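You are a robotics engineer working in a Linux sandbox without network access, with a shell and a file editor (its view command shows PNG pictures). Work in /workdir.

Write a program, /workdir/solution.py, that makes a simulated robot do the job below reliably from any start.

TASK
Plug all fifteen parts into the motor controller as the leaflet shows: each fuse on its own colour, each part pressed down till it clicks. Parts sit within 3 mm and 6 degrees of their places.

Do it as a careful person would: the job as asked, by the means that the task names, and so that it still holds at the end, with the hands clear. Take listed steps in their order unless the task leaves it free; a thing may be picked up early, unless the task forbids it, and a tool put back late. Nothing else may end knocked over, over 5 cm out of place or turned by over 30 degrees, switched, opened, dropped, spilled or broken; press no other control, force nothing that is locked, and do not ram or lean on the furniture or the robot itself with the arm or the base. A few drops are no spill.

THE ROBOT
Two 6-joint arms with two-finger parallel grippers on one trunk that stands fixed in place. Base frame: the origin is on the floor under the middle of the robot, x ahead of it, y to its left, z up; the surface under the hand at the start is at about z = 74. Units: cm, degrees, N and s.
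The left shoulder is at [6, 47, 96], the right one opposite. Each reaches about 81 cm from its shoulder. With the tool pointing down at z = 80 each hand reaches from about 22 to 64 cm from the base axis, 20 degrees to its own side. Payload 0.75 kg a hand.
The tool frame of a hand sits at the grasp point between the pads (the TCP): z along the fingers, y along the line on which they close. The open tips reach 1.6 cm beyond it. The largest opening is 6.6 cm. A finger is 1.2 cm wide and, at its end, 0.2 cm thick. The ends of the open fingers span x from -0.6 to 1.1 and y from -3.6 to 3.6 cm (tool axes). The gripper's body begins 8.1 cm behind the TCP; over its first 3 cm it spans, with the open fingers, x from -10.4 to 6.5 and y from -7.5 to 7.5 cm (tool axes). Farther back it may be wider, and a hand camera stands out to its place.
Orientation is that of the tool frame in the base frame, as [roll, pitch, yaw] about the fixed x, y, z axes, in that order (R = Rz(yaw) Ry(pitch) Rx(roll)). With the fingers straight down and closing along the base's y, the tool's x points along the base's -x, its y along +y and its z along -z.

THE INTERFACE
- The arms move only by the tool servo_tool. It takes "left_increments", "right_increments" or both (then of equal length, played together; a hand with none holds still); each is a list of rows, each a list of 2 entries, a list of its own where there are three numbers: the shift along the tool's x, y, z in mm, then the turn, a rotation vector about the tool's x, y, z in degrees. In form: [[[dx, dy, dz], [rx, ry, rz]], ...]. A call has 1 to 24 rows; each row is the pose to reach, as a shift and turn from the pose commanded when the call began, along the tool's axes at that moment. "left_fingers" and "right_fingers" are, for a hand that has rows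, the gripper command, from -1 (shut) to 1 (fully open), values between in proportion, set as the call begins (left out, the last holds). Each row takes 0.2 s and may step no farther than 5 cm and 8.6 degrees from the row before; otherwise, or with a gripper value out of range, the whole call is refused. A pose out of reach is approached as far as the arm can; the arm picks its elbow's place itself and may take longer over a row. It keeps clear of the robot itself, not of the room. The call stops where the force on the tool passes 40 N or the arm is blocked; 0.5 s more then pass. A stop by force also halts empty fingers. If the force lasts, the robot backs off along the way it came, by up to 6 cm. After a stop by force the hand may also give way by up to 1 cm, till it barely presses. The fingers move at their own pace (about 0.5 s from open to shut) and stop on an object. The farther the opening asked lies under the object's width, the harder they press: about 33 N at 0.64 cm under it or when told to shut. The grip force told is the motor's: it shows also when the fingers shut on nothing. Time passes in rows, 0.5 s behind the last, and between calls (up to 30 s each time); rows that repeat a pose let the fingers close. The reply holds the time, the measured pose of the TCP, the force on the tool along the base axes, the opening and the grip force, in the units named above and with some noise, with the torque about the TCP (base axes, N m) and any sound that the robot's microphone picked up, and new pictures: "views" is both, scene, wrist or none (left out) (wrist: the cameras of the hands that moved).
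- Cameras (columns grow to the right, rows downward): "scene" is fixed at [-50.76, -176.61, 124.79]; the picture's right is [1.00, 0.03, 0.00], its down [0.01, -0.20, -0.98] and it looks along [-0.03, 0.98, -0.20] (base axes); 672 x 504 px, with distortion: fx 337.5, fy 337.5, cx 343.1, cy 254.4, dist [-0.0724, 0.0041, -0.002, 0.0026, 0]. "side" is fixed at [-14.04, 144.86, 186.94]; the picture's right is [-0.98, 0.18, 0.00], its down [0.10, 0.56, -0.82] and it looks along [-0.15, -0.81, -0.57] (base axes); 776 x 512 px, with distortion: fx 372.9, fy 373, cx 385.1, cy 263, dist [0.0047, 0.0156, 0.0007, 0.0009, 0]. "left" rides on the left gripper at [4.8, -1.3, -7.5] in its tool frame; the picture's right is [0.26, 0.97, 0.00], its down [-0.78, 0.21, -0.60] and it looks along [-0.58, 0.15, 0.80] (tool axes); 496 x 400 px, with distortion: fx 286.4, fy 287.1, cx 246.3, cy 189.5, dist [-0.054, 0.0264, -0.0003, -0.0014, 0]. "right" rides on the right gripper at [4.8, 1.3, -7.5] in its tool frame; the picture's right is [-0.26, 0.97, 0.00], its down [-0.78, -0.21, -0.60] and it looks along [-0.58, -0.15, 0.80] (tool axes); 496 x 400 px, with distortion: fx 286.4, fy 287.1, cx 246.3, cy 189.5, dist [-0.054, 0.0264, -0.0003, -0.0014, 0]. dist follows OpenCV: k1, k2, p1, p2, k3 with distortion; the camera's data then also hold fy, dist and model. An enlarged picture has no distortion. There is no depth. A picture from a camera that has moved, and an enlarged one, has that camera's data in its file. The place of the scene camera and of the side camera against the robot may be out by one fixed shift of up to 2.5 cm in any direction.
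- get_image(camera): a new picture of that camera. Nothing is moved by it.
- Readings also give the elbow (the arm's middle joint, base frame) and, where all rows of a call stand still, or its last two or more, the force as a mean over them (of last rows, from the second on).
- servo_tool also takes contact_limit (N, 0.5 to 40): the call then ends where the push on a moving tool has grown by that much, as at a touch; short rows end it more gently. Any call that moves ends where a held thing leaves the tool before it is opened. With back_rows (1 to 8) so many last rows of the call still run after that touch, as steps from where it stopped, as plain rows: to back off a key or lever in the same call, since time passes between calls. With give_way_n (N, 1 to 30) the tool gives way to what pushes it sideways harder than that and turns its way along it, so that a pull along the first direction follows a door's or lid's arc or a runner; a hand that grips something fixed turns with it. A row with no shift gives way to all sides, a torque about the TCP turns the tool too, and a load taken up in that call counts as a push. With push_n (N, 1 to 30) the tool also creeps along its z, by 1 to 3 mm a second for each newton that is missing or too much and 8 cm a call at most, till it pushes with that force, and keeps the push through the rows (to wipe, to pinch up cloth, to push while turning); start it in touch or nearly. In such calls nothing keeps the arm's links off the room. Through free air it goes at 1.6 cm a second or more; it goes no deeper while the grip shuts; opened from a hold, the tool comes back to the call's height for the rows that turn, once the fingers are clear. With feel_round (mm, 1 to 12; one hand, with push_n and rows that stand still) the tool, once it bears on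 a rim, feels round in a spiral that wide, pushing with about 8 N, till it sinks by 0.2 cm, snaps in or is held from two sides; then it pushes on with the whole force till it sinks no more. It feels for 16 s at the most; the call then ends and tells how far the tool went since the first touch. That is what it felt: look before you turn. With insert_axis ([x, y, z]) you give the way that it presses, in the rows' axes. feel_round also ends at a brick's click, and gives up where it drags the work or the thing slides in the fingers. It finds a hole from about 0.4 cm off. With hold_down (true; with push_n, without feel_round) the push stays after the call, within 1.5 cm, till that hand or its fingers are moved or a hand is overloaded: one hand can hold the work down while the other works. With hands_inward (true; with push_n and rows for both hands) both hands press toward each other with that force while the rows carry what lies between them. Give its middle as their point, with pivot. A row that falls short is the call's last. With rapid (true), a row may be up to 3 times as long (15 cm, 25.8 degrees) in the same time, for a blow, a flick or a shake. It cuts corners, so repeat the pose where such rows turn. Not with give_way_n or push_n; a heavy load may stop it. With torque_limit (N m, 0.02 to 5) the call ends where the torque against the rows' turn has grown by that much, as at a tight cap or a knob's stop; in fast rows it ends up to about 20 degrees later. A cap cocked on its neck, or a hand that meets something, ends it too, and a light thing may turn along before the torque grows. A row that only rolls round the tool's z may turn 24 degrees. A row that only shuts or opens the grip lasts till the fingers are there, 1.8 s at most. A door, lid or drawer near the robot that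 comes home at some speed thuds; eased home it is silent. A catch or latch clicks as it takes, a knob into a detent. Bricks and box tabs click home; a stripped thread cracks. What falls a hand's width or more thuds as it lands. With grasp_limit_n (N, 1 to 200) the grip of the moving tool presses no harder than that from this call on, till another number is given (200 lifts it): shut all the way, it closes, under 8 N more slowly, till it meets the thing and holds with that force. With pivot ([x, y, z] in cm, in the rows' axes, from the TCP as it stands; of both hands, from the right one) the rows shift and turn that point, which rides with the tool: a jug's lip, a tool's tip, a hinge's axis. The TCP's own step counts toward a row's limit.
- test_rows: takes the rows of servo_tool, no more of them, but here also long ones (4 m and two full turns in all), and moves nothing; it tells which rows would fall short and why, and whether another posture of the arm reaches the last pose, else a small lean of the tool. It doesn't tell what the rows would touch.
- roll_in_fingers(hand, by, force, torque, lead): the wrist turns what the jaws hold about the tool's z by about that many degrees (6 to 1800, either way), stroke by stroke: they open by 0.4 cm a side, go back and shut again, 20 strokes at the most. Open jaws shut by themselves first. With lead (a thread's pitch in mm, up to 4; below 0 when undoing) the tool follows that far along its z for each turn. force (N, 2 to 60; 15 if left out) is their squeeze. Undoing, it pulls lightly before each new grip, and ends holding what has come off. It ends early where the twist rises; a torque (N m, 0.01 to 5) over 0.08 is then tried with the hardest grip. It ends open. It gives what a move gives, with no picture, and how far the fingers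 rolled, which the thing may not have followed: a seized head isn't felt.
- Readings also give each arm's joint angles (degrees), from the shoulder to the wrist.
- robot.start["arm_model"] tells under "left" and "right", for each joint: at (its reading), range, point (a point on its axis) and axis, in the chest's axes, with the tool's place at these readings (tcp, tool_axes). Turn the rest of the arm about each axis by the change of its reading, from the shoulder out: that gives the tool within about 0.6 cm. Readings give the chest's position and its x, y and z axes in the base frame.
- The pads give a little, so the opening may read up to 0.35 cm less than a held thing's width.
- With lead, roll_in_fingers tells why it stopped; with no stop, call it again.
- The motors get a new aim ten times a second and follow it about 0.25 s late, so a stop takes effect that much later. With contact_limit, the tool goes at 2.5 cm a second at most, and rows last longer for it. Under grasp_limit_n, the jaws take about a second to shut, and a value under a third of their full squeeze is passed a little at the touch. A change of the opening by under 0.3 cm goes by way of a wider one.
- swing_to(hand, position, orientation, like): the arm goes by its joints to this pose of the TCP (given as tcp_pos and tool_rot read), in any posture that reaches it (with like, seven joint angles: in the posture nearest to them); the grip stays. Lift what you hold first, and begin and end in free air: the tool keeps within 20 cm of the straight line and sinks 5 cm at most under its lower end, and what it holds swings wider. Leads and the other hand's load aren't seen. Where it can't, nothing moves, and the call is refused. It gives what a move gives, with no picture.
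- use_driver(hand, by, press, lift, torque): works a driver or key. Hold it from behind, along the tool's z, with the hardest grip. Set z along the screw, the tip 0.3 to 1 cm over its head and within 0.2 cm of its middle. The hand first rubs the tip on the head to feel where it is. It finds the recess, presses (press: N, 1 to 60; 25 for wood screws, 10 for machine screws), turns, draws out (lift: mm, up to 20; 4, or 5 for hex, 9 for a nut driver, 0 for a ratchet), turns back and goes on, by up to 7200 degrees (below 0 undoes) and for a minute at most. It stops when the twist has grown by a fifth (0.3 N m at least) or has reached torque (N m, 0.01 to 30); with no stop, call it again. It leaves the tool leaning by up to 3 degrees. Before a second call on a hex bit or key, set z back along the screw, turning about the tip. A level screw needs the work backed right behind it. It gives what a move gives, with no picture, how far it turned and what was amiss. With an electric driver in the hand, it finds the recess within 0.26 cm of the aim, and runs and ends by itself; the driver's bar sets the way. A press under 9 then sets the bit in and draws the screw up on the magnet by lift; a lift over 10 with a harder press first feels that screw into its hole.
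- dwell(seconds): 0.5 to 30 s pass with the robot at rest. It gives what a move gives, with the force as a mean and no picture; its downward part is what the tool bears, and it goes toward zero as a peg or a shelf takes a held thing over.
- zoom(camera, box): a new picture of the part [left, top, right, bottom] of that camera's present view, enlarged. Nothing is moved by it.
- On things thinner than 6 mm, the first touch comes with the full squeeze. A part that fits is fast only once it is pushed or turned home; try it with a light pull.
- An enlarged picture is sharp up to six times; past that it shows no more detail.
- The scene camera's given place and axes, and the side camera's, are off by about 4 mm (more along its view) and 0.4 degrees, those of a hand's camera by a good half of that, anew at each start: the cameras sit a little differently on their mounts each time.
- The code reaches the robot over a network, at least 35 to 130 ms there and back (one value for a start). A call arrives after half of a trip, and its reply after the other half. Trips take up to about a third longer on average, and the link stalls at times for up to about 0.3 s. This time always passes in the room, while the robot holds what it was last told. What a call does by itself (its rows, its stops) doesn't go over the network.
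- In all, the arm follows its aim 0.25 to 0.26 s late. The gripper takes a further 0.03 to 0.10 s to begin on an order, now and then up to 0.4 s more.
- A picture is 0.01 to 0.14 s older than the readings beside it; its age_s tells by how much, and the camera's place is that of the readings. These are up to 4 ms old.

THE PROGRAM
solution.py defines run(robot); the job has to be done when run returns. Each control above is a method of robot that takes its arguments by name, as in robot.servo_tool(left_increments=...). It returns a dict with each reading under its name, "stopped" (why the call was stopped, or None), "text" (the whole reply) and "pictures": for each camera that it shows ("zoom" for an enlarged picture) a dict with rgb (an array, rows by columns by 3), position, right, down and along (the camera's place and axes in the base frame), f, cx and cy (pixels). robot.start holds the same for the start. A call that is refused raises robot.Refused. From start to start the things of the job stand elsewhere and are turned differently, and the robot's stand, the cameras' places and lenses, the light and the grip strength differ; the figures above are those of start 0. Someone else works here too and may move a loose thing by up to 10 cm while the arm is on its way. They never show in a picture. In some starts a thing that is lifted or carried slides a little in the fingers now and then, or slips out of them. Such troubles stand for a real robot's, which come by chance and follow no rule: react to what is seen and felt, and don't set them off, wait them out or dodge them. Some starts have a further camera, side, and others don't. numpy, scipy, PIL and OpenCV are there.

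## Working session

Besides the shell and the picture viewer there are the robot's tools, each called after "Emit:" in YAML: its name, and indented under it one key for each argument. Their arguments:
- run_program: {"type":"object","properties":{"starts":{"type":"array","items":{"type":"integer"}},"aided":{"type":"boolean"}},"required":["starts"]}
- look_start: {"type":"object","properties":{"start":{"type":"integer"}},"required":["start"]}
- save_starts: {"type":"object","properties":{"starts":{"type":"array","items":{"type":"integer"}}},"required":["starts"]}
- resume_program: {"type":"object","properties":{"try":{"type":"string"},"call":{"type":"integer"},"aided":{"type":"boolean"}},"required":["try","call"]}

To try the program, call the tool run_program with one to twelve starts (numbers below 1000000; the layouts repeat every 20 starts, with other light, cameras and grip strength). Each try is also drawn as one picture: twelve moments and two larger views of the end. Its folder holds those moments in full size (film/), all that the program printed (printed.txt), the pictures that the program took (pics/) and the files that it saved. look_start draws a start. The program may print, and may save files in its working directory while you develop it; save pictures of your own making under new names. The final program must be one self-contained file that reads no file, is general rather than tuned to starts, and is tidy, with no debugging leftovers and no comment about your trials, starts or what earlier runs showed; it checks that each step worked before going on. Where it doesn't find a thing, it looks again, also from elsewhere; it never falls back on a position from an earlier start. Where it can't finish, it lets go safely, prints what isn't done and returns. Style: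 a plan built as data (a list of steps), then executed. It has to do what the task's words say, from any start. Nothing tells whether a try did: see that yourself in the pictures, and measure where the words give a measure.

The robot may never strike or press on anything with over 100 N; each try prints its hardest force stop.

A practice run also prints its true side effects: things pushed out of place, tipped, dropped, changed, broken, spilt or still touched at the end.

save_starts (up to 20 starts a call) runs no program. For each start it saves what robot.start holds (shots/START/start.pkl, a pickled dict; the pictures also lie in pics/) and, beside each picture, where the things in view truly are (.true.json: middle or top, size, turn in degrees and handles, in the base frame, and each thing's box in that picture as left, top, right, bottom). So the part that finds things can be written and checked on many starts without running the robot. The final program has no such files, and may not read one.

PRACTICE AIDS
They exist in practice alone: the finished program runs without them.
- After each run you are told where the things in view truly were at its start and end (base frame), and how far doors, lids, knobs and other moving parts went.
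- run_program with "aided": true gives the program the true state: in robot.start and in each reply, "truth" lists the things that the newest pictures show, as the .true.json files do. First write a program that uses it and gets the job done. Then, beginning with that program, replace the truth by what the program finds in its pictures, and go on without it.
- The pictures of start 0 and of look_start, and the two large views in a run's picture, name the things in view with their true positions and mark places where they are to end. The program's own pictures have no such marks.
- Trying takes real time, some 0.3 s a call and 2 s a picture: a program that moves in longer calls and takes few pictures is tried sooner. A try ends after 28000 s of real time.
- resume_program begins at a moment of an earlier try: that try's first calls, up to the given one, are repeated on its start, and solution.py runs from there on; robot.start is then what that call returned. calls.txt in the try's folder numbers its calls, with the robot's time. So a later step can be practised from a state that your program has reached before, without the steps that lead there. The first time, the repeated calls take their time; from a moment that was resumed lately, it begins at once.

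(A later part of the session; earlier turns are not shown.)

```bash
cd /workdir; cat src/e_world.py src/f_grasps.py
```

```text
# ---------------------------------------------------------------------------
# What is known of the bench
# ---------------------------------------------------------------------------

BOARD_ABOVE_FLOOR = 76.4
ON_SURFACE = spread((0.4, 0.4, 0.02), (0.3, 0.3, 6))
FALLEN = spread(0.4, 12)
IN_FOAM = spread((0.4, 0.4, 0.02), (0.3, 0.3, 0.4))


@dataclass(eq=False)
class Part:
    """A part that has been seen. It has no pose while it is held, and a socket and a seat once it sticks in."""
    kind: Kind
    pose: np.ndarray
    strayed: bool = False
    socket: Socket = None
    seat: np.ndarray = None
    clicked: bool = False

    def sits(self, cm, degrees):
        way = difference(self.seat, self.pose)
        return length(way[:3]) < cm and length(way[3:]) < degrees * DEG

    def middle(self):
        return apply(self.pose, self.kind.middle)


@dataclass
class Sighting:
    """A part's pose as fitted to pictures: how well its edges match, and how ill its colours."""
    pose: np.ndarray
    edges: float = 0.0
    misfit: float = UNLIKE

    @property
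    def merit(self):
        return self.edges - self.misfit / UNLIKE


def rectangles(view, mask, z, size):
    """Poses of the level patches in a mask that may be rectangles of a size, the likeliest first."""
    mask = cv2.morphologyEx(mask.astype(np.uint8), cv2.MORPH_OPEN, np.ones((3, 3)))
    mask = cv2.morphologyEx(mask, cv2.MORPH_CLOSE, np.ones((5, 5)))
    found = []
    for outline in cv2.findContours(mask, cv2.RETR_EXTERNAL, cv2.CHAIN_APPROX_SIMPLE)[0]:
        middle, sides, angle = cv2.minAreaRect(view.on_level(outline[:, 0], z)[:, :2].astype(np.float32))
        for sides, yaw in ((sides, angle), (sides[::-1], angle + 90)):
            misfit = np.abs(np.divide(sides, size) - 1).max()
            if misfit < 0.3:
                found.append((misfit, shift(*middle) @ turn("z", (yaw + 90) % 180 - 90)))
    return [frame for _, frame in sorted(found, key=lambda entry: entry[0])]


def hues(view):
    """The shares of red, green and blue at each pixel."""
    rgb = view.smooth + 8
    return np.moveaxis(rgb / rgb.sum(-1, keepdims=True), -1, 0)


def find_mount(hand, view):
    """Correct the camera's place on the hand by the outline of the fingers."""
    scene = hand.fingers() + [(BACKDROP, view.camera)]
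    fit = align([(view, scene)], [0, 1], view.camera, spread(0.15, 0.1), (24, 14, 5), 4)
    if fit.score > 0.4:
        view.camera = inverse(fit.motion) @ view.camera
        hand.mount = inverse(hand.tool()) @ view.camera


def find_board(view, z, moving, fixed, freedom):
    """The board's pose at about a height, or None. Some items move with the board, and some are fixed."""
    red, green, blue = hues(view)
    trials = [(0.55, None)]
    for frame in rectangles(view, green > np.maximum(red, blue) + 0.06, z, BOARD_SIZE)[:2]:
        for yaw in (0, 180):
            board = frame @ shift(z=z) @ turn("z", yaw)
            scene = [(shape, board @ place) for shape, place in moving] + fixed
            fit = align([(view, scene)], range(len(moving)), board, freedom, (24, 12, 6, 3), 3)
            trials.append((fit.score, fit.motion @ board))
    return max(trials, key=lambda trial: trial[0])[1]


def first_calibration(hand, view):
    """Set up a hand's calibration from a view that was taken in the robot's frame. Tells whether the board shows."""
    board = find_board(view, BOARD_ABOVE_FLOOR, [(BOARD, np.eye(4)), (TRAY, np.eye(4))], hand.fingers(), spread(2, 4))
    if board is not None:
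        seen = inverse(board) @ hand.tool()
        hand.calibration = Calibration(hand.chain, shift(*board[:2, 3], BOARD_ABOVE_FLOOR) @ turn("z", heading(board)))
        hand.calibration.update(hand.angles(), seen, spread(0.7, 0.9))
    return board is not None


def attitudes(kind):
    """Rotations about 22 degrees apart that cover all the ways in which a part can lie."""
    ups = []
    for up in unit(np.array([np.subtract(corner, 2) for corner in np.ndindex(5, 5, 5) if corner != (2, 2, 2)])):
        if all(apply(turn("z", twin), up) @ other < 0.98 for other in ups for twin in kind.twins):
            ups.append(up)
    tips = [pose(Rotation.align_vectors([UP], [up])[0].as_matrix()) for up in ups]
    return [turn("z", yaw) @ tip for tip in tips for yaw in np.arange(0, 360, 22.5)]


def unspun(kind, found, before):
    """A knob's turn about its own axis does not show, so it is taken to be as before."""
    return found @ turn("z", -heading(inverse(before) @ found)) if kind is KNOB else found


class ColourMatch:
    """How much better than the known scene each of a part's colours explains each pixel of a view."""

    def __init__(self, bench, kind, view):
        self.bench, self.kind, self.view = bench, kind, view
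        items = bench.items()
        drawing = Drawing(view, items + view.foreground)
        strange = np.nan_to_num(np.where(drawing.face < 0, 5, drawing.misfit()))
        in_sight = drawing.face < drawing.offsets[len(items)]
        self.gains = {colour: (strange - unlikeness(tones(view.smooth), tones(drawing.lit(colour))))
                      .astype(np.float32) * in_sight for colour in {colour for _, colour in kind.faces if colour}}

    def spots(self):
        """The places of the patches that have the part's own colour, the clearest first."""
        view = self.view
        evidence = np.maximum(np.maximum(*(self.gains[colour] for colour in self.kind.colours)) - 2, 0)
        evidence = cv2.morphologyEx(evidence, cv2.MORPH_OPEN, np.ones((3, 3)))
        size = 0.5 * self.kind.radius * view.f / length(view.on_level(view.centre, 0) - view.camera[:3, 3])
        evidence = cv2.GaussianBlur(evidence, (0, 0), size) - 2 * cv2.GaussianBlur(evidence, (0, 0), 3 * size)
        rows, columns = np.nonzero((evidence == cv2.dilate(evidence, np.ones((9, 9)))) & (evidence > 0.05))
        pixels = np.c_[columns, rows][np.argsort(-evidence[rows, columns])]
        spots = view.on_level(pixels, self.bench.surface(view.on_level(pixels, 0))[:, None] + 0.5)
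        return spots[view.inside(pixels, 3) & np.all(np.abs(spots[:, :2]) < [24, 36], 1)]

    def slide(self, guess):
        """Shift a pose along the level to where its colours fit best. Gives the gain and the pose."""
        view, middle = self.view, apply(guess, self.kind.middle)
        faces = Drawing(view, [(self.kind.shape, guess)]).face
        left, top, width, height = cv2.boundingRect((faces >= 0).astype(np.uint8))
        if not width:
            return 0.0, guess
        faces = faces[top:top + height, left:left + width]
        colours = [colour for _, colour in self.kind.faces] + [None]
        total = sum(cv2.matchTemplate(gain, np.float32([each == colour for each in colours])[faces], cv2.TM_CCORR)
                    for colour, gain in self.gains.items())
        _, best, _, corner = cv2.minMaxLoc(total)
        return best, shift(*(view.on_level(view.project(middle) + corner - [left, top], middle[2]) - middle)) @ guess


class Bench:
    """The kit and its parts. The board can slide on the tray, so the hands go by one of them at a time."""

    def __init__(self, hands):
        self.hands, self.parts, self.last_places = hands, [], {}
        self.tray = np.eye(4)
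        self.landmark, self.calibrations = None, {}

    def go_by(self, landmark):
        """Take the board or the tray as the frame of all poses. Each hand has a calibration for either."""
        self.landmark = landmark
        for hand in self.hands:
            hand.calibration = self.calibrations.setdefault((hand, landmark), deepcopy(hand.calibration))

    def go_by_nearest(self, point):
        self.go_by(TRAY if np.any(np.abs(point[:2]) > [15, 14]) else BOARD)

    def follow_board(self, view):
        """Find the board afresh. If it has been moved, the frame of all poses goes along."""
        plugged = [(part.kind.shape, part.pose) for part in self.standing() if part.socket]
        board = find_board(view, 0, [(BOARD, np.eye(4))] + plugged, [(TRAY, self.tray)] + self.fingers(),
                           spread((2, 2, 0.2), (0.4, 0.4, 4)))
        if board is None or (length(board[:2, 3]) < 0.6 and abs(heading(board)) < 2):
            return
        change = inverse(shift(*board[:2, 3]) @ turn("z", heading(board)))
        self.tray = change @ self.tray
        for part in self.standing():
            if not part.socket:
                part.pose = change @ part.pose
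        for calibration in self.calibrations.values():
            calibration.reframe(change)
            calibration.loosen(0.3)

    def missing(self):
        """The kinds of the parts whose places are not known, the largest first."""
        kinds = [socket.kind for socket in SOCKETS.values()]
        for part in self.parts:
            kinds.remove(part.kind)
        return sorted(kinds, key=lambda kind: -kind.radius)

    def forget(self, part):
        """Have a part sought anew, unless it has clicked."""
        if not part.clicked:
            self.last_places[part.kind] = part.middle() * [1, 1, 0]
            self.parts.remove(part)

    def part_in(self, socket):
        return next((part for part in self.parts if part.socket is socket), None)

    def standing(self, without=None):
        return [part for part in self.parts if part is not without and part.pose is not None]

    def items(self, without=None):
        return [(BOARD, np.eye(4)), (TRAY, self.tray)] + [(part.kind.shape, part.pose) for part in self.standing(without)]

    def fingers(self):
        return [item for hand in self.hands for item in hand.fingers()]

    def surface(self, points):
        """The height of the board, a pad, the mat or the table under points."""
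        height = np.full(np.shape(points)[:-1], TABLE_Z)
        for (x, y, *size), z in [(MAT, MAT_Z)] + [(pad, PAD_Z) for pad in PADS]:
            height[np.all(np.abs(apply(inverse(self.tray), points)[..., :2] - [x, y]) < np.divide(size, 2), -1)] = z
        height[np.all(np.abs(np.asarray(points)[..., :2]) < np.divide(BOARD_SIZE, 2), -1)] = 0
        return height

    def resting(self, kind, spot, attitude):
        """The pose of a part that lies in some attitude with its middle over a spot."""
        z = self.surface(spot) - apply(attitude, kind.shape.points)[:, 2].min()
        return shift(*(spot - apply(attitude, kind.middle))[:2], z) @ attitude

    def free_spot(self, part):
        """A level and free place beside the board, as near as may be to the middle of its front."""
        spots = [np.array([x, y, 0.0]) for x in range(-11, -21, -1) for y in range(-8, 9, 2)]
        for spot in sorted(spots, key=length):
            is_level = np.ptp(self.surface(level(circle(*spot[:2], 5), 0))) == 0
            if is_level and all(length(other.middle() - spot) > 4.5 for other in self.standing(part)):
                return spot
        raise Trouble("there is no room beside the board")

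    def gaps(self, points, without=None):
        """How far points are from the sockets, from the parts and from what lies under them."""
        gaps = points[:, 2] - self.surface(points)
        for shape, frame in [(socket.shape, np.eye(4)) for socket in SOCKETS.values()] + self.items(without)[2:]:
            local = apply(inverse(frame), points)
            gaps = np.minimum(gaps, np.maximum(shape.low - local, local - shape.high).max(1) - 0.1)
        return gaps

    def register(self, hand, view, reach=50):
        """Find from a view where the hand is, and teach its calibration. Tells whether the view fits."""
        angles = hand.angles()
        freedom = hand.calibration.predict(angles)
        tool = hand.tool()
        view.camera = tool @ hand.mount
        scene = self.items() + self.fingers() + [(each.part.kind.shape, each.held()) for each in self.hands if each.part]
        movers = [i for i, shape in enumerate((BOARD, TRAY)) if self.landmark in (None, shape)]
        fit = align([(view, scene)], movers, tool, freedom, (reach, 12, 4))
        if fit.score > 0.45:
            hand.calibration.update(angles, inverse(fit.motion) @ tool, np.linalg.inv(fit.information))
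            view.camera = hand.tool() @ hand.mount
        view.foreground = self.fingers()
        return fit.score > 0.45 or fit.points < 60

    def sight(self, kind, guess, views, freedom, without=None, axes=None, reaches=(10, 4)):
        """Fit a part's pose to views, from a guess."""
        middle = apply(guess, kind.middle)
        crops = [view.around(middle, kind.radius + 1) for view in views]
        others = self.items(without)
        scenes = [(crop, [(kind.shape, guess)] + others + crop.foreground) for crop in crops if crop]
        if not scenes:
            return Sighting(guess)
        fit = align(scenes, [0], pose(axes, middle), freedom, reaches, 3)
        found = unspun(kind, fit.motion @ guess, guess)
        drawings = [Drawing(crop, [(kind.shape, found)] + items[1:]) for crop, items in scenes]
        misfits = np.concatenate([drawing.misfit()[drawing.mask(0)] for drawing in drawings])
        misfits = misfits[~np.isnan(misfits)]
        return Sighting(found, fit.score, misfits.mean()) if len(misfits) > 25 else Sighting(guess)

    def find(self, kind, views, anyhow=False):
        """The best sighting of a part that is not yet known: as packed in the foam, or lying anyhow."""
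        best = Sighting(None)
        for view in views:
            for spot in ColourMatch(self, kind, view).spots()[:3]:
                crop = view.around(spot, 2 * kind.radius)
                match = ColourMatch(self, kind, crop.shrunk(min(90 / max(crop.width, crop.height), 1)))
                trials = []
                if self.surface(spot) == PAD_Z:
                    packed = pose(self.tray[:3, :3], (*spot[:2], PAD_Z - kind.in_foam))
                    trials.append((match.slide(packed)[1], IN_FOAM))
                if anyhow:
                    guesses = [match.slide(self.resting(kind, spot, attitude)) for attitude in attitudes(kind)]
                    trials += [(guess, FALLEN) for _, guess in sorted(guesses, key=lambda entry: -entry[0])[:12]]
                for guess, freedom in trials:
                    best = max(best, self.sight(kind, guess, views, freedom), key=lambda each: each.merit)
                if best.merit > 0.4:
                    return best
        return best


# ---------------------------------------------------------------------------
# Grasps
# ---------------------------------------------------------------------------

TIP_Z, TIP_X = 1.6, (-0.11, 0.89)
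FINGER_ROOM, TIP_GAP = 1.6, 0.2
STEEPEST = 57
DETOUR, DEAD_END = 8, 100


def hand_points(opening):
    """Points on the hand's outside, in the tool frame, and the gap that each has to keep."""
    fingers = [(x, side * (opening / 2 + y), TIP_Z - 6 * s) for s in np.linspace(0, 1, 13) for side in (1, -1)
               for x in np.linspace(TIP_X[0] - 2.1 * s, TIP_X[1] + 1.5 * s, 4) for y in (0.55 * s, 0.15 + 2.5 * s)]
    camera = [(x, y, z) for x, z in ((2.9, -4.8), (5.8, -6.8)) for y in np.linspace(-3, 3, 7)]
    body = [(x, y, -8.1) for x in np.linspace(-10.4, 6.5, 12) for y in np.linspace(-7.5, 7.5, 13)]
    points = np.array(fingers + camera + body)
    return points, np.minimum(0.1 * (TIP_Z - points[:, 2]), 0.6) - 0.05


class Grasp:
    """A way for a hand to hold a part: at a band, across a direction, with the tool leaning from the part's top."""

    def __init__(self, hand, kind, band, yaw, tilt):
        self.hand, self.kind, self.band, self.yaw, self.tilt = hand, kind, band, yaw, tilt
        self.tool = shift(z=np.mean(band)) @ pointing(yaw, tilt) @ shift(-np.mean(TIP_X), 0, -1)

    @property
    def points(self):
        """The part's corners within the band."""
        points = self.kind.shape.points
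        return points[np.abs(points[:, 2] - np.mean(self.band)) < np.ptp(self.band) / 2 + 0.01]

    @property
    def width(self):
        return np.ptp(self.points @ self.tool[:3, 1])

    def cost(self, place):
        """How awkward this grasp is with the part at a place; infinite if it is impossible."""
        tool = place @ self.tool
        lean = np.arccos(np.clip(-tool[2, 2], -1, 1)) / DEG
        if lean > STEEPEST or abs(tool[2, 1]) > 0.6:
            return np.inf
        unusual = 3 * (self.kind is not KNOB) * abs(np.sin(self.yaw * DEG)) + 3 * self.kind.bands.index(self.band)
        return (((lean - 25) / 18) ** 2 + 20 * tool[2, 1] ** 2 + 2 * (tool[2, 0] > 0) + unusual
                + max(self.hand.strain(tool), self.hand.strain(shift(z=3) @ tool)))

    def _ledges(self, attitude):
        """Points on what stands out beyond the band, in the tool's axes."""
        shape = self.kind.shape
        points = apply(inverse(attitude), np.linspace(shape.points, shape.points[shape.next], 5).reshape(-1, 3))
        return np.unique(np.round(points[np.abs(points[:, 1]) > self.width / 2 + 0.15] * [1, 0, 1], 1), axis=0)

    def fit(self, bench, places, plugging):
        """Slide the fingers to where they hold most of the part. Tells whether they hold enough of it."""
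        is_flat = self.yaw % 90 == 0 and self.kind is not KNOB
        half = is_flat * np.ptp(self.points @ turn("z", self.yaw)[:3, 0]) / 2
        along, up = (grid.ravel() for grid in np.meshgrid(np.linspace(-1, 1, 21), np.linspace(*self.band, 7)))
        attitude = pointing(self.yaw, self.tilt)
        contacts = apply(inverse(attitude) @ turn("z", self.yaw), np.c_[along * half, 0 * along, up])
        steps = np.arange(-1.5, 1.51, 0.05)
        slides = np.stack(np.meshgrid(steps, [0], steps), -1).reshape(-1, 3) + (inverse(attitude) @ self.tool)[:3, 3]
        x, _, z = np.moveaxis(contacts - slides[:, None], -1, 0)
        within = np.minimum(0.55 - np.abs(x - np.mean(TIP_X)), np.minimum(z, TIP_Z - z))
        overlap = np.clip(0.5 + within / 0.3, 0, 1) @ (1 - 0.3 * along ** 2) / len(along)
        x, _, z = np.moveaxis(self._ledges(attitude) - slides[:, None], -1, 0)
        overlap[np.any((z < TIP_Z + 0.2) & (np.abs(x - np.mean(TIP_X)) < 0.65 + 0.3 * (TIP_Z - z)), 1)] = 0
        floors = [(place, bench.surface(apply(place, self.kind.middle)) + TIP_GAP) for place in places]
        if plugging:
            floors.append((np.eye(4), max(self.kind.floor, self.band[0] * (self.yaw % 180 == 90))))
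        for frame, floor in floors:
            for corner in TIP_X:
                overlap[apply(frame @ attitude, slides + [corner, 0, TIP_Z])[:, 2] < floor - 0.02] = 0
        self.tool = attitude @ shift(*slides[np.argmax(overlap)])
        return overlap.max() > 0.1 and (self.band == self.kind.bands[0] or not plugging)

    def clear(self, bench, part, place, slack=0.0):
        points, needs = hand_points(self.width + FINGER_ROOM)
        return np.all(bench.gaps(apply(place @ self.tool, points), part) > needs - slack)

    def works(self, bench, part, start, goal, plugging):
        return (self.fit(bench, [start] if plugging else [start, goal], plugging)
                and self.clear(bench, part, start) and self.clear(bench, part, goal))


class Hold(Grasp):
    """The grasp that a hand has on its part now."""

    def __init__(self, hand):
        super().__init__(hand, hand.part.kind, hand.band, 0, 0)
        self.tool = inverse(hand.in_hand)

    def is_square(self):
        """Whether the fingers lie on the part as they should for plugging it in."""
        nearest = max(abs(self.tool[:3, 1] @ turn("z", hold)[:3, 1]) for hold in self.kind.holds)
        lowest = min(apply(self.tool, [corner, 0, TIP_Z])[2] for corner in TIP_X)
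        return nearest > np.cos(9 * DEG) and lowest > self.kind.floor - 0.6 and self.band == self.kind.bands[0]

    def works(self, bench, part, start, goal, plugging):
        return self.clear(bench, part, goal, 0.4) and (self.is_square() or not plugging)


@dataclass
class Move:
    """A grasp, and the place to which it takes a part."""
    cost: float = np.inf
    grasp: Grasp = None
    place: np.ndarray = None
    plugging: bool = False


def cheapest(moves):
    return min(moves, key=lambda move: move.cost)


def grasps_at(hands, kind, place):
    """The grasps that are possible with the part at a place, each with its cost."""
    ways = [(hold + flip, tilt) for hold in kind.holds for flip in (0, 180) for tilt in range(-175, 181, 5)]
    grasps = [Grasp(hand, kind, band, *way) for way in ways if (place @ pointing(*way))[2, 2] < -np.cos(STEEPEST * DEG)
              for hand in hands for band in kind.bands]
    costs = [grasp.cost(place) for grasp in grasps]
    return [(cost, grasp) for cost, grasp in zip(costs, grasps) if cost < np.inf]


def best_move(bench, part, start, options, goal, plugging):
    """Of the grasps at a start, the best that also works at a goal."""
    moves = [Move(cost + grasp.cost(goal), copy(grasp), goal, plugging) for cost, grasp in options]
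    for move in sorted(moves, key=lambda move: move.cost):
        if move.cost < np.inf and move.grasp.works(bench, part, start, goal, plugging):
            return move
    return Move()


def plugging_move(bench, part, start, options, socket):
    """A part goes in the way round that it was packed, unless that is no longer known."""
    twins = (0, 180) if part.strayed and 180 in part.kind.twins else (0,)
    return cheapest(best_move(bench, part, start, options, socket.seat @ turn("z", twin), True) for twin in twins)


def parking_move(bench, part, options, socket):
    """The best way to put a part down for a new grasp; failing that, to get it nearer to upright."""
    kind, spot, moves = part.kind, bench.free_spot(part), []
    for attitude in kind.rests:
        for yaw in range(0, 360, 30):
            place = bench.resting(kind, spot, turn("z", yaw) @ attitude)
            move = best_move(bench, part, part.pose, options, place, False)
            if move.grasp:
                onward = plugging_move(bench, part, place, grasps_at(bench.hands, kind, place), socket)
                move.cost += DETOUR + min(onward.cost, DEAD_END * (2 - attitude[2, 2]))
            moves.append(move)
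        if cheapest(moves).cost < DEAD_END:
            break
    return cheapest(moves)


def next_move(bench, part, options, socket, may_plug=True):
    """How to take a part, and where to: its socket, or a spot from which it can get there better."""
    move = plugging_move(bench, part, part.pose, options, socket) if may_plug else Move()
    if move.cost > DETOUR:
        move = cheapest([move, parking_move(bench, part, options, socket)])
    return move
```

```bash
cd /workdir; cat src/g_work.py src/h_plan.py
```

```text
# ---------------------------------------------------------------------------
# Skills
# ---------------------------------------------------------------------------

TRAVEL_Z = 5.0
CLOSE, WIDE = 10.5, 25.0
LIGHT_TOUCH = 2.5
TUGS = (0.5, 4), (0.3, 5), (0.1, 7), (0.5, 5), (0.1, 9), (0.3, 9), (0.1, 11)
PRESSES = 10, 17, 21, 25, 28, 31
GRIPPED = spread((0.2, 0.1, 0.2), 0.5)
SLIPPED = spread((0.3, 0.1, 0.3), (6, 10, 5))
SLIPS = [(0, 0, 0)] + [(*turns, 50) for turns in [(0, 0), (0, 10), (0, -10), (7, 0), (-7, 0), (0, 22), (0, -22), (8, 12),
                                                  (-8, 12), (8, -12), (-8, -12), (0, 38), (0, -38)]]


class Worker:
    """Both hands at the bench."""

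    def __init__(self, robot):
        self.link = Link(robot)
        self.hands = [Hand(self.link, side) for side in ("left", "right")]
        self.bench = Bench(self.hands)
        self.tries_with_grasp, self.troubled, self.doubts = 0, False, []

    def other(self, hand):
        return self.hands[hand is self.hands[0]]

    def holder(self):
        return next((hand for hand in self.hands if hand.part), None)

    # Moving about

    def lifted(self, hand, tool):
        """A pose raised until the hand and what it holds pass over everything."""
        points = hand_points(FULL_OPENING)[0]
        if hand.part:
            points = np.vstack([points, apply(hand.in_hand, hand.part.kind.shape.points)])
        return shift(z=max(0, TRAVEL_Z - apply(tool, points)[:, 2].min())) @ tool

    def travel(self, hand, goal, opening=None):
        """Go up, across and down to a pose."""
        start = hand.tool()
        legs = [(self.lifted(hand, start), 10), (self.lifted(hand, goal), 18), (goal, 7)]
        legs = [leg for leg, (before, _) in zip(legs, [(start, 0)] + legs) if length(difference(leg[0], before)) > 0.01]
        hand.move(*(leg[0] for leg in legs), speed=[leg[1] for leg in legs], opening=opening)

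    def stand_aside(self, hand):
        goal = self.bench.tray @ shift(-12, hand.sign * 26, 10) @ pointing(-hand.sign * 45, 20)
        if length(difference(goal, hand.tool())) > 2:
            self.travel(hand, goal)

    # Looking

    def register(self, hand, view):
        if not self.bench.register(hand, view):
            hand.calibration.loosen(0.5)
            if not self.bench.register(hand, view, 130):
                raise Trouble(f"the {hand.side} camera does not see the kit where it was")
        return view

    def look(self, hand, at=None, span=WIDE):
        return self.register(hand, hand.picture(at, span))

    def survey(self, at, span):
        """Two views of a place from different sides, by the hand on whose side it lies."""
        hand, views = self.hands[int(at[1] < 0)], []
        self.bench.go_by_nearest(at)
        self.stand_aside(self.other(hand))
        x, y, _ = hand.outward(at)
        for distance, aside, highest in ((31, 25, 55), (27, -15, 42)):
            goals = [hand.viewpoint(at, distance, np.arctan2(y, x) / DEG + hand.sign * aside, elevation)
                     for elevation in range(highest, 20, -4)]
            self.travel(hand, hand.easiest(goals), FULL_OPENING)
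            if span < WIDE:
                self.look(hand)
            views.append(self.look(hand, at, span))
        return views

    def free_hands(self):
        for hand in self.hands:
            hand.move(shift(38, hand.sign * 30, 100) @ DOWN, opening=FULL_OPENING)
            hand.synchronise()

    def find_kit(self, side):
        """Find the main board with one hand's camera, and learn from it how that arm truly moves."""
        hand = self.hands[side == "right"]
        hand.calibration = Calibration(hand.chain, np.eye(4))
        for x, y, z in ((43, 4, 100), (40, 0, 100), (46, 10, 100), (34, -4, 100), (36, 14, 106)):
            hand.move(shift(x, hand.sign * y, z) @ pointing(-hand.sign * 15, 12))
            view = hand.picture()
            find_mount(hand, view)
            if first_calibration(hand, view):
                break
        else:
            raise Trouble("the main board is not to be seen")
        self.bench.register(hand, view, 12)
        for y, distance, azimuth, elevation in ((6, 27, 0, 50), (3, 21, 50, 32), (8, 19, 0, 30)):
            hand.move(hand.viewpoint([0, hand.sign * y, 0], distance, -hand.sign * azimuth, elevation))
            if not self.bench.register(hand, hand.picture(), 24):
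                self.look(hand)
        self.stand_aside(hand)

    def find_parts(self):
        """Look over both pads, and then wherever else it takes."""
        for x, y, *_ in PADS[::-1]:
            views = self.survey(apply(self.bench.tray, [x - 1, y, 0]), WIDE + 2)
            for kind in self.bench.missing():
                sighting = self.bench.find(kind, views)
                if sighting.merit > 0.25:
                    self.bench.parts.append(Part(kind, sighting.pose))
        for kind in self.bench.missing():
            self.search(kind)

    def search(self, kind):
        """Look for a part, first where it was last, then all over the kit and round it."""
        places = [apply(self.bench.tray, [x, y, 0]) for x in (2, -12) for y in (-24, 24, -8, 8)]
        last = self.bench.last_places.get(kind)
        if last is not None:
            places = [last] + sorted(places, key=lambda place: length(place - last))
        for place in places:
            sighting = self.bench.find(kind, self.survey(place, WIDE), anyhow=True)
            if sighting.merit > 0:
                sighting = self.bench.find(kind, self.survey(apply(sighting.pose, kind.middle), CLOSE), anyhow=True)
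                if sighting.merit > 0.25:
                    self.bench.parts.append(Part(kind, sighting.pose, strayed=True))
                    return
        raise Trouble(f"a {kind.name} is nowhere to be seen")

    def locate(self, part, views):
        """Fit a standing part's pose anew. Tells whether it shows."""
        sighting = max((self.bench.sight(part.kind, part.pose, views, spread(0.3, 4), part, reaches=(reach, 10, 4))
                        for reach in (14, 40)), key=lambda each: each.merit)
        if sighting.merit > 0.1:
            part.pose = sighting.pose
        return sighting.merit > 0.1

    def review(self, socket):
        """Have a close look at what is in a socket already. If it has come out, it is sought anew."""
        part = self.bench.part_in(socket)
        if part and not self.locate(part, self.survey(part.middle(), CLOSE)):
            part.clicked = False
            self.bench.forget(part)

    def look_over_board(self):
        """Note the sockets whose parts do not look home."""
        self.doubts = []
        for y in (6, -6):
            views = self.survey(np.array([0.0, y, 0]), WIDE)
            for part in [part for part in self.bench.parts if part.socket.y * y > 0]:
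                sighting = self.bench.sight(part.kind, part.pose, views, spread(0.1, 1), part)
                if sighting.merit < 0.1 or length(difference(sighting.pose, part.seat)[:3]) > 0.25:
                    self.doubts.append(part.socket.name)

    def inspect(self, hand):
        """Find with both cameras how the part sits in the hand. Gives how far its foot was from where it was thought."""
        kind, watcher = hand.part.kind, self.other(hand)
        if not hand.holds():
            raise Trouble(f"the {kind.name} has left the fingers")
        before = hand.held()
        at = apply(before, [0, 0, 0.3])
        views = [each.picture(at, CLOSE) for each in (hand, watcher)]
        for each, view in zip((hand, watcher), views):
            each.calibration.loosen(0.03)
            self.register(each, view)
        axes = hand.tool()[:3, :3]
        pivot = pose(axes, apply(hand.held(), kind.middle))
        best = self.bench.sight(kind, hand.held(), views, GRIPPED, axes=axes, reaches=(12, 6, 3))
        for roll, lean, reach in SLIPS:
            guess = pivot @ turn("x", roll) @ turn("y", lean) @ inverse(pivot) @ hand.held()
            sighting = self.bench.sight(kind, guess, views, SLIPPED, axes=axes, reaches=(reach, 12, 6, 3)[reach == 0:])
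            if sighting.merit > best.merit + 0.03:
                best = sighting
            if best.edges > 0.57:
                break
        if best.edges < 0.4:
            raise Trouble(f"the {kind.name} sits wrongly in the fingers")
        hand.in_hand = inverse(hand.tool()) @ unspun(kind, best.pose, before)
        return length(difference(best.pose, before)[:3])

    # Handling

    def grip(self, grasp, part):
        """Come down on a part by sight. The fingers first close slowly, so as not to drive its pins into the foam."""
        hand, kind = grasp.hand, part.kind
        ground = self.bench.surface(part.middle())
        freedom = IN_FOAM if part.pose[2, 3] < ground - 0.4 else ON_SURFACE
        self.bench.go_by_nearest(part.middle())
        self.stand_aside(self.other(hand))
        self.travel(hand, shift(z=2.5) @ part.pose @ grasp.tool, grasp.width + FINGER_ROOM)
        for span, least_merit, height in ((WIDE, 0.15, 0.8), (14.5, -0.15, 0)):
            view = self.look(hand, part.middle(), span)
            sighting = self.bench.sight(kind, part.pose, [view], freedom, part, reaches=(30, 10, 4))
            if sighting.merit < least_merit:
                self.bench.forget(part)
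                raise Trouble(f"the {kind.name} is not where it was")
            part.pose = sighting.pose
            goal = part.pose @ grasp.tool
            hand.move(shift(z=height) @ goal, speed=4)
        for _ in range(2):
            if np.all(np.abs(difference(goal, hand.tool())[:3]) < [0.2, 0.15, 0.2]):
                break
            hand.move(goal, speed=3)
        for limit, squeeze in ((4, 1), (200, 15)):
            for _ in range(3):
                hand.press([1.5] * 3, opening=0, grasp_limit_n=limit)
                if hand.reading("grip_force") > squeeze:
                    break
        if abs(hand.reading("opening") - grasp.width) > 0.35:
            self.bench.forget(part)
            raise Trouble(f"the fingers did not take the {kind.name}")
        in_hand = inverse(hand.tool()) @ part.pose
        across = apply(in_hand, grasp.points)[:, 1]
        hand.part, hand.in_hand, part.pose = part, shift(y=-(across.min() + across.max()) / 2) @ in_hand, None
        hand.band, self.tries_with_grasp = grasp.band, 0

    def pull_up(self, hand, height):
        """Draw the part up in short tugs: a soft arm whose aim runs far ahead pulls askew, and the pins bind."""
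        kind, goal = hand.part.kind, hand.tool()[2, 3] + height
        for each in self.hands:
            each.calibration.loosen(0.05)
        for lead, force in TUGS:
            hand.move(shift(z=lead) @ hand.tool(), speed=3 * lead, force=force * UP)
            if hand.tool()[2, 3] > goal:
                return
        self.let_go(hand)
        raise Trouble(f"the {kind.name} is stuck")

    def watch(self, hand, place):
        """Set the other hand's camera on a place at which this hand holds its part."""
        watcher = self.other(hand)
        goals = [watcher.viewpoint(apply(place, UP / 2), 25 + back, -watcher.sign * 68, 28 - back / 2) for back in range(9)]
        self.travel(watcher, watcher.easiest(goals), FULL_OPENING)
        self.look(watcher, place[:3, 3])
        self.inspect(hand)

    def bring(self, hand, place):
        self.bench.go_by(BOARD)
        self.stand_aside(self.other(hand))
        self.travel(hand, shift(z=1.4) @ place @ inverse(hand.in_hand))
        self.watch(hand, place)

    def hover(self, hand, place):
        """Hold the part just above a place and a little short of it, till the pictures agree with the readings."""
        for _ in range(4):
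            hand.carry(shift(*(0.55 * UP - 0.15 * hand.outward(place[:3, 3]))) @ place, speed=3)
            if self.inspect(hand) < 0.2:
                break

    def let_go(self, hand):
        """Take the load off the part, ease the grip, open and rise."""
        part = hand.part
        load = 1 if part.socket else -2
        hand.press([load] * 2)
        hand.press([load], grasp_limit_n=1)
        part.pose, hand.part, hand.in_hand = hand.held(), None, None
        hand.press([load] * 2, opening=hand.reading("opening") + FINGER_ROOM)
        hand.move(shift(z=2.5) @ hand.tool(), speed=5)

    def release(self, hand):
        """Let go of the part and see how it stands."""
        part = hand.part
        self.let_go(hand)
        for each in self.hands:
            each.calibration.loosen(0.05)
        if not self.locate(part, [self.look(each, part.middle(), CLOSE) for each in self.hands]):
            self.bench.forget(part)
            raise Trouble(f"the {part.kind.name} did not stay as it was put")

    def set_down(self, hand, place):
        self.bring(hand, place)
        self.hover(hand, place)
        hand.carry(shift(z=-0.15) @ place, speed=1.5)
        self.release(hand)

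    def lay_down(self, hand):
        """Put the part beside the board just as it is held, and have it sought anew."""
        part = hand.part
        attitude = pose((pointing(-hand.sign * 30, 25) @ hand.in_hand)[:3, :3])
        place = self.bench.resting(part.kind, self.bench.free_spot(part), attitude)
        self.bench.go_by(BOARD)
        self.stand_aside(self.other(hand))
        self.travel(hand, place @ inverse(hand.in_hand))
        self.let_go(hand)
        self.bench.forget(part)

    def insert(self, hand, socket, seat):
        part = hand.part
        mouth = shift(z=part.kind.depth) @ seat
        self.bring(hand, mouth)
        for _ in range(5):
            self.hover(hand, mouth)
            if not Hold(hand).is_square() or hand.strain(seat @ inverse(hand.in_hand)) == np.inf:
                raise Trouble(f"the {part.kind.name} has turned in the fingers")
            if self.enter(hand, mouth):
                self.press_home(hand, socket, seat)
            if part.socket:
                return self.release(hand)
            hand.press([0])
            self.pull_up(hand, mouth[2, 3] + 0.2 - hand.held()[2, 3])
        raise Trouble(f"the {part.kind.name} does not go into {socket.name}")

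    def enter(self, hand, mouth):
        """Land the part lightly on its socket and stroke it across the slot. Tells whether it has dropped in."""
        hand.carry(shift(*(-0.1 * UP - 0.06 * hand.outward(mouth[:3, 3]))) @ mouth, speed=1.5)
        if length(difference(mouth, hand.held())[:2]) > 0.28:
            return False
        stroke, push, rows = np.zeros(3), np.zeros(3), 1
        for _ in range(5):
            hand.slide(stroke, push - LIGHT_TOUCH * UP, rows)
            self.inspect(hand)
            way = difference(mouth, hand.held())[:3]
            off, sunk = length(way[:2]), way[2]
            if sunk > 0.25 or off > 0.32:
                return off < 0.2
            if sunk > 0.08 and off < 0.1:
                break
            along = unit(way * [1, 1, 0])
            stroke, push, rows = (off + 0.06) * along, 1.5 * along, 3
        return off < 0.12

    def press_home(self, hand, socket, seat):
        """Press harder and harder while the part stays straight, till it clicks.

        Each press ends eased off, since nothing is heard between two calls.
        """
        part, clicks, times_down = hand.part, self.link.clicks, 0
        for force in PRESSES:
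            try:
                hand.press([force] * 4 + [0.6 * force])
            finally:
                if self.link.clicks > clicks:
                    part.socket, part.seat, part.clicked = socket, seat, True
            if part.clicked:
                hand.press([min(force + 3, 26)] * 2 + [10])
                self.inspect(hand)
                return self.straighten(hand)
            self.inspect(hand)
            way = difference(hand.held(), seat)
            if way[2] < 0.45 and length(way[:2]) < 0.2:
                part.socket, part.seat = socket, seat
            elif length(way[:2]) > 0.25 or length(way[3:]) > 10 * DEG:
                return
            times_down += way[2] < 0.13
            if part.socket and times_down > 1 and force > 25:
                part.clicked = True
                return

    def straighten(self, hand):
        """Set a part upright that leans in its socket."""
        upright = pose(hand.part.seat[:3, :3], hand.held()[:3, 3])
        if length(difference(upright, hand.held())) > 2 * DEG:
            hand.carry(upright, speed=1, force=-6 * UP)

    def settle(self, part):
        """Take a new grip on a part that sticks in its socket, set it upright and press it down."""
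        options = grasps_at(self.hands, part.kind, part.pose)
        grasp = best_move(self.bench, part, part.pose, options, part.seat, True).grasp
        if not grasp:
            raise Trouble(f"there is no way to get at the {part.kind.name}")
        hand = grasp.hand
        self.grip(grasp, part)
        self.watch(hand, part.seat)
        self.straighten(hand)
        if part.clicked:
            hand.press([16] * 3)
        else:
            self.press_home(hand, part.socket, part.seat)
        self.release(hand)

    def pick(self, socket):
        """Take up a part for a socket, one that lies about before one that is packed. Gives where it goes next."""
        for kind in self.bench.missing():
            self.search(kind)
        part = max((part for part in self.bench.parts if part.kind is socket.kind and not part.socket),
                   key=lambda part: (self.bench.surface(part.middle()) != PAD_Z, part.pose[1, 3]))
        move = next_move(self.bench, part, grasps_at(self.hands, part.kind, part.pose), socket)
        if not move.grasp:
            self.bench.forget(part)
            raise Trouble(f"there is no way to take the {part.kind.name}")
        self.grip(move.grasp, part)
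        self.pull_up(move.grasp.hand, 0.85)
        return move

    def plug_in(self, name):
        socket = SOCKETS[name]
        self.review(socket)
        for degrees in (4.6, 4.6, 4.6, 4.6, 5, 5.5, 5.5):
            hand, part = self.holder(), self.bench.part_in(socket)
            if part:
                if part.clicked and part.sits(0.25, degrees):
                    return
                self.settle(part)
                continue
            if hand:
                self.tries_with_grasp += 1
                options = [(0, Hold(hand))] if self.tries_with_grasp < 4 else []
                move = next_move(self.bench, hand.part, options, socket, self.tries_with_grasp < 2)
            else:
                move = self.pick(socket)
            if move.plugging:
                self.insert(move.grasp.hand, socket, move.place)
            elif move.grasp:
                self.set_down(move.grasp.hand, move.place)
            else:
                self.lay_down(hand)
        raise Trouble(f"no part sits right in {name} yet")

    def recover(self):
        """After a trouble: get both hands into free air, and see where the board is."""
        for hand in self.hands:
            if hand.part and not hand.holds():
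                hand.part.pose = hand.held()
                self.bench.forget(hand.part)
                hand.part = hand.in_hand = None
            if hand.part and hand.part.socket:
                self.let_go(hand)
            elif hand.part:
                self.pull_up(hand, 1.2)
            else:
                hand.press([-2, -2], opening=hand.reading("opening") + 1)
            hand.move(self.lifted(hand, hand.tool()), speed=6)
            hand.synchronise()
        if self.bench.landmark:
            hand = self.other(self.holder())
            self.bench.go_by(BOARD)
            self.stand_aside(self.other(hand))
            self.travel(hand, hand.viewpoint(self.bench.tray[:3, 3], 38, -hand.sign * 35, 45), FULL_OPENING)
            self.bench.follow_board(hand.picture())

    def clear_doubts(self):
        while self.doubts:
            self.plug_in(self.doubts[0])
            self.doubts.pop(0)

    def withdraw(self):
        """Put down what is still held, and take both hands clear."""
        if self.holder():
            self.lay_down(self.holder())
        if self.bench.landmark:
            for hand in self.hands:
                self.stand_aside(hand)


# ---------------------------------------------------------------------------
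# The plan
# ---------------------------------------------------------------------------

@dataclass
class Step:
    what: str
    skill: object
    arguments: tuple = ()
    tries: int = 2


PLAN = ([Step("raise the hands", Worker.free_hands)]
        + [Step(f"find the board with the {side} hand", Worker.find_kit, (side,)) for side in ("left", "right")]
        + [Step("find the parts", Worker.find_parts)]
        + [Step(f"plug a {socket.kind.name} into {name}", Worker.plug_in, (name,), 10) for name, socket in SOCKETS.items()]
        + [Step("look over the board", Worker.look_over_board),
           Step("attend to the parts in doubt", Worker.clear_doubts, tries=10)])
LAST_STEP = Step("take the hands clear", Worker.withdraw, tries=3)


def attempt(worker, step):
    """Carry out a step, recovering from troubles. Tells whether it worked."""
    for _ in range(step.tries):
        try:
            if worker.troubled:
                worker.recover()
                worker.troubled = False
            step.skill(worker, *step.arguments)
            return True
        except Trouble as trouble:
            print(f"While trying to {step.what}: {trouble}")
            worker.troubled = True
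    return False


def run(robot):
    worker, steps = Worker(robot), list(PLAN)
    while steps and attempt(worker, steps[0]):
        steps.pop(0)
    if not attempt(worker, LAST_STEP):
        steps.append(LAST_STEP)
    print("Not done: " + "; ".join(step.what for step in steps) if steps else "All fifteen parts have clicked home.")
```

```bash
cd /workdir; cat dev/mk.sh dev/harness.py dev/e10.py dev/sum.sh dev/r1.py dev/mkresume.py; ls dev; ls; ls tries 2>/dev/null | tail
```

```text
#!/bin/bash
cd /workdir; cat src/[a-z]_*.py dev/harness.py "$@" > solution.py; python3 -m py_compile solution.py && rm -rf __pycache__


# ---- development harness ----
import pickle, time, traceback, builtins
np.set_printoptions(precision=2, suppress=True, linewidth=220)
LOG=[]; NOTES=[]; OUT=['out.txt']; HOOK={}
def print(*a,**k):
    if OUT[0]:
        with open(OUT[0],'a') as f: builtins.print(*a,file=f,**k)
        if OUT[0]=='out.txt' and str(a[0]).startswith(('Not done','All fif')): builtins.print(str(a[0])[:80])
class Spy:
    def __init__(s, robot): s._r=robot; s.start=robot.start; s.Refused=robot.Refused; LOG.append(('start',{},robot.start))
    def __getattr__(s, name):
        def call(**k):
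            r=getattr(s._r,name)(**k); keep=dict(r)
            if name=='zoom': keep['pictures']={'zoom':{a:b for a,b in r['pictures']['zoom'].items() if a!='rgb'}}
            LOG.append((name,k,keep))
            extra=[l for l in r['text'].split('\n') if l and not l.startswith(('t:','left_','right_','chest','truth')) and 'joints allow' not in l and 'f, cx' not in l and '.png' not in l and 'stops so far' not in l]
            if (extra and name!='zoom') or r['stopped'] or 'heard' in r: print('   #',len(LOG)-1,name,'t',r.get('t'),'|',' / '.join(extra)[:400])
            return r
        return call
def note(**k): NOTES.append(dict(k,call=len(LOG)-1))
def tw(t): return np.r_[t[:3],np.asarray(t[3:])/DEG]
def wrap(owner,name,after=None,before=None):
    inner=getattr(owner,name) if owner else globals()[name]
    def outer(*a,**k):
        b=before(*a,**k) if before else None
        r=inner(*a,**k)
        if after: after(r,b,*a,**k)
        if name in HOOK: HOOK[name](r,b,*a,**k)
        return r
    setattr(owner,name,outer) if owner else globals().__setitem__(name,outer)
LAST={}
def N(): return len(LOG)-1
def state(h): return f"F {h.reading('wrist_force')} op {h.reading('opening')} {h.reading('grip_force')}"
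wrap(None,'align',lambda r,b,*a,**k:LAST.update(fit=r))
wrap(Hand,'move',lambda r,b,h,*g,**k:print(N(),'  move',h.side[0],h.tool()[:3,3],'miss',tw(difference(h.tool(),g[-1])),state(h),*(['held',tw(to_twist(h.held()))] if h.part else [])))
wrap(Hand,'press',lambda r,b,h,f,*a,**k:print(N(),'  press',h.side[0],f[0],k,'went',tw(difference(h.tool(),b)),state(h),*(['held',tw(to_twist(h.held()))] if h.part else [])),lambda h,f,**k:LAST.update(force=f[0]) or h.tool())
wrap(Bench,'register',lambda r,b,s,h,v,*a,**k:print(N(),'  reg',h.side[0],'%.2f'%LAST['fit'].score,LAST['fit'].points,tw(difference(h.tool(),b)),'' if r else 'REG-FAILED'),lambda s,h,*a,**k:h.tool())
wrap(Bench,'sight',lambda r,b,s,kind,guess,*a,**k:print(N(),'  sight',kind.name,'%.2f %.1f'%(r.edges,r.misfit),LAST['fit'].points,'at',tw(to_twist(r.pose)),'by',tw(difference(r.pose,guess))))
wrap(None,'find_board',lambda r,b,*a:print(N(),'board',r is not None and tw(to_twist(r))))
wrap(Worker,'lay_down',lambda r,b,w,h:print(N(),'LAID DOWN'))
wrap(None,'next_move',lambda r,b,bench,part,o,s,*a:r.grasp and print(N(),'==',s.name,'t',round(bench.hands[0].link.readings['t']),r.grasp.hand.side[0],r.grasp.yaw,r.grasp.tilt,'held' if part.pose is None else np.round(part.pose[:2,3]),'->','seat' if r.plugging else 'mat',np.round(turn_vector(r.place)/DEG),'c%.0f'%r.cost))
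wrap(Bench,'find',lambda r,b,s,k,*a,**kw:print(N(),' find',k.name,kw,'%.2f'%r.merit,r.pose is not None and tw(to_twist(r.pose))))
def rel(h,p):
    o=h.outward(p[:3,3]); v=difference(h.held(),p); return 'mm %s rot %s'%(np.round(np.array([o,np.cross(UP,o),UP])@v[:3]*10,1),np.round(v[3:]/DEG,1))
wrap(Hand,'slide',lambda r,b,h,w,f,*a,**k:print(N(),'  slide',h.side[0],w,'went',tw(difference(h.tool(),b)),state(h)),lambda h,*a,**k:h.tool())
wrap(Worker,'bring',None,lambda w,h,p:LAST.update(place=p))
wrap(Worker,'inspect',lambda r,b,w,h:print(N(),' > seen',rel(h,LAST['place']),'slip',np.round(tw(difference(h.in_hand,b))*[10,10,10,1,1,1],1)),lambda w,h:h.in_hand)
wrap(Worker,'enter',lambda r,b,w,h,m:print(N(),' entered',r,rel(h,m)))
wrap(Worker,'press_home',lambda r,b,w,h,k,s:print(N(),' home',h.part.clicked,'' if w.link.clicks>b else 'SILENT',LAST['force']),lambda w,*a:w.link.clicks)
wrap(Worker,'release',lambda r,p,w,h:print(N(),' released',np.round(tw(difference(p.pose,p.seat if p.socket else LAST['place']))*[10,10,10,1,1,1],1)),lambda w,h:h.part)
def which(robot):
    K={(27.7, 8.06, 108.31, 31.53, -15.89, 107.46): 0, (34.35, 69.55, 102.63, 30.41, -73.74, 102.05): 1, (42.4, 75.99, 99.48, 35.09, -22.66, 107.68): 2, (34.09, 8.96, 102.63, 31.27, -16.36, 105.0): 3, (39.23, 13.95, 96.23, 36.95, -19.35, 101.86): 4, (32.46, 13.97, 103.16, 30.51, -73.77, 105.88): 5, (33.84, 9.76, 104.55, 30.44, -73.66, 100.59): 6, (34.44, 69.61, 105.35, 36.92, -19.41, 100.75): 7, (34.51, 69.59, 105.3, 30.94, -17.06, 105.74): 8, (28.12, 6.63, 108.41, 36.11, -20.98, 104.68): 9, (34.36, 69.51, 103.05, 30.41, -73.68, 100.59): 10, (34.46, 69.56, 104.83, 31.23, -16.59, 109.31): 11, (42.29, 75.87, 95.64, 35.58, -21.78, 104.33): 12, (34.32, 7.89, 99.51, 36.85, -19.55, 102.54): 13, (28.08, 6.54, 106.65, 31.76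, -15.39, 106.81): 14, (32.6, 13.67, 105.9, 34.88, -22.94, 103.07): 15, (34.2, 8.61, 103.88, 36.7, -19.83, 104.17): 16, (34.21, 8.64, 103.29, 30.79, -17.35, 107.68): 17, (34.21, 8.46, 99.38, 35.35, -22.12, 106.05): 18, (32.98, 12.65, 105.45, 31.25, -16.45, 106.93): 19}
    return K[min(K,key=lambda k:length(np.subtract(k,list(robot.start['left_tcp_pos'])+list(robot.start['right_tcp_pos']))))]
experiment=globals().get('run')
def run(robot):
    t0=time.time()
    try: experiment(Spy(robot))
    except Exception: print(traceback.format_exc()); builtins.print(traceback.format_exc()[-300:])
    builtins.print('calls',len(LOG),'real',round(time.time()-t0),'cpu',round(time.process_time()),'clicks',sum('snap' in str(r.get('heard')) for _,_,r in LOG))
    pickle.dump((LOG,NOTES),open('log.pkl','wb'))
# later parts first
ORDER=["DRIVER 1","DRIVER 2","DRIVER 3","PROCESSOR","DISPLAY","10 A","15 A","20 A","SPEED","TORQUE"]
PLAN[4:-1]=[s for n in ORDER for s in PLAN if s.arguments==(n,)]
#!/bin/bash
# short account of runs
exec python3 /workdir/dev/sum.py "$@"
def go(w):
    w.tries_with_grasp=2
    rest(w,['10 A','15 A'])
# usage: mkresume.py run/start call exp.py  -> solution.py: present src, with the state that the run had after that call. exp.py defines go(w)
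exec(open('/workdir/dev/lib.py').read())
import base64,zlib
run,upto=sys.argv[1],int(sys.argv[2]); cache='/tmp/state_%s_%d.pkl'%(run.replace('/','_'),upto)
if not os.path.exists(cache):
    G={'__name__':'builtins'}; src=rundir(run)+'/solution.py'; exec(compile(open(src).read(),src,'exec'),G); G['OUT'][0]=None; keep=[]
    G['wrap'](G['Worker'],'__init__',lambda r,b,w,*a:keep.append(w)); L=loadlog(run)[0]
    try: G['experiment'](Player(L,upto))
    except Player.End as e: print(e)
    w=keep[0]; b=w.bench; cal=lambda c:{k:v for k,v in vars(c).items() if k!='chain'}; lm=lambda l:'BOARD' if l is G['BOARD'] else 'TRAY'
    start=dict(L[0][2]); start['pictures']={k:dict(v,rgb=np.zeros(v['rgb'].shape,np.uint8)) for k,v in start['pictures'].items() if k in('left','right')}
    S=dict(start=start,readings={k:v for k,v in w.link.readings.items() if k!='pictures'},tray=b.tray,landmark=lm(b.landmark),cals={(h.side,lm(l)):cal(c) for (h,l),c in b.calibrations.items()},
       parts=[dict(vars(p),kind=p.kind.name,socket=p.socket and p.socket.name) for p in b.parts],
       hands=[dict(mount=h.mount,command=h.command,in_hand=h.in_hand,band=getattr(h,'band',None),part=b.parts.index(h.part) if h.part else None) for h in w.hands])
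    open(cache,'wb').write(zlib.compress(pickle.dumps(S)))
blob=base64.b64encode(open(cache,'rb').read()).decode()
open('/tmp/resume_part.py','w').write('''
import base64,zlib
def restored(robot):
    S=pickle.loads(zlib.decompress(base64.b64decode(%r))); now=robot.start; robot.start=S['start']; LOG[0]=('start',{},S['start']); w=Worker(robot); b=w.bench
    w.link.readings=dict(S['readings']); w.link.readings.update(now); kinds={s.kind.name:s.kind for s in SOCKETS.values()}
    b.tray=S['tray']; b.parts=[Part(**dict({k:v for k,v in p.items() if k in Part.__dataclass_fields__},kind=kinds[p['kind']],socket=SOCKETS.get(p['socket']))) for p in S['parts']]
    for p,o in zip(b.parts,S['parts']):
        if p.socket and 'seat' not in o: p.seat,p.clicked=p.socket.seat,True
    for h,s in zip(w.hands,S['hands']):
        vars(h).update(s); h.part=None if s['part'] is None else b.parts[s['part']]
        if h.part and not h.band: h.band=h.part.kind.bands[0]
        for l in ('BOARD','TRAY'):
            if (h.side,l) in S['cals']: c=b.calibrations[h,globals()[l]]=Calibration(h.chain,np.eye(4)); vars(c).update(S['cals'][h.side,l])
    b.go_by(globals()[S['landmark']]); LAST['place']=np.eye(4); return w
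def rest(w,names):
    for s in [s for n in names for s in PLAN if s.arguments==(n,)]+[LAST_STEP]: builtins.print(s.what,attempt(w,s))
def experiment(robot): go(restored(robot))
'''%blob)
os.system('/workdir/dev/mk.sh /tmp/resume_part.py '+sys.argv[3])
armk.py
ba.py
ba1.pkl
ba_board.py
base0.py
bench.py
cams.pkl
collect.py
colours.py
e0.py
e1.py
e10.py
e2.py
e3.py
e4.py
e5.py
e6.py
e7.py
e8.py
e9.py
ed.py
fake.py
fing.py
fits
geo.py
harness.py
ik.py
insp.py
kin.py
lag.py
lag2.py
last.py
lib.py
log.sh
mk.sh
mkreplay.py
mkresume.py
mont.py
pics.py
plot.py
pm.py
pulls.py
r1.py
reg.py
routes.py
sum.py
sum.sh
t_find.py
views.pkl
x1.py
dev
old
pics
runs
shots
sols
solution.py
src
start0
```

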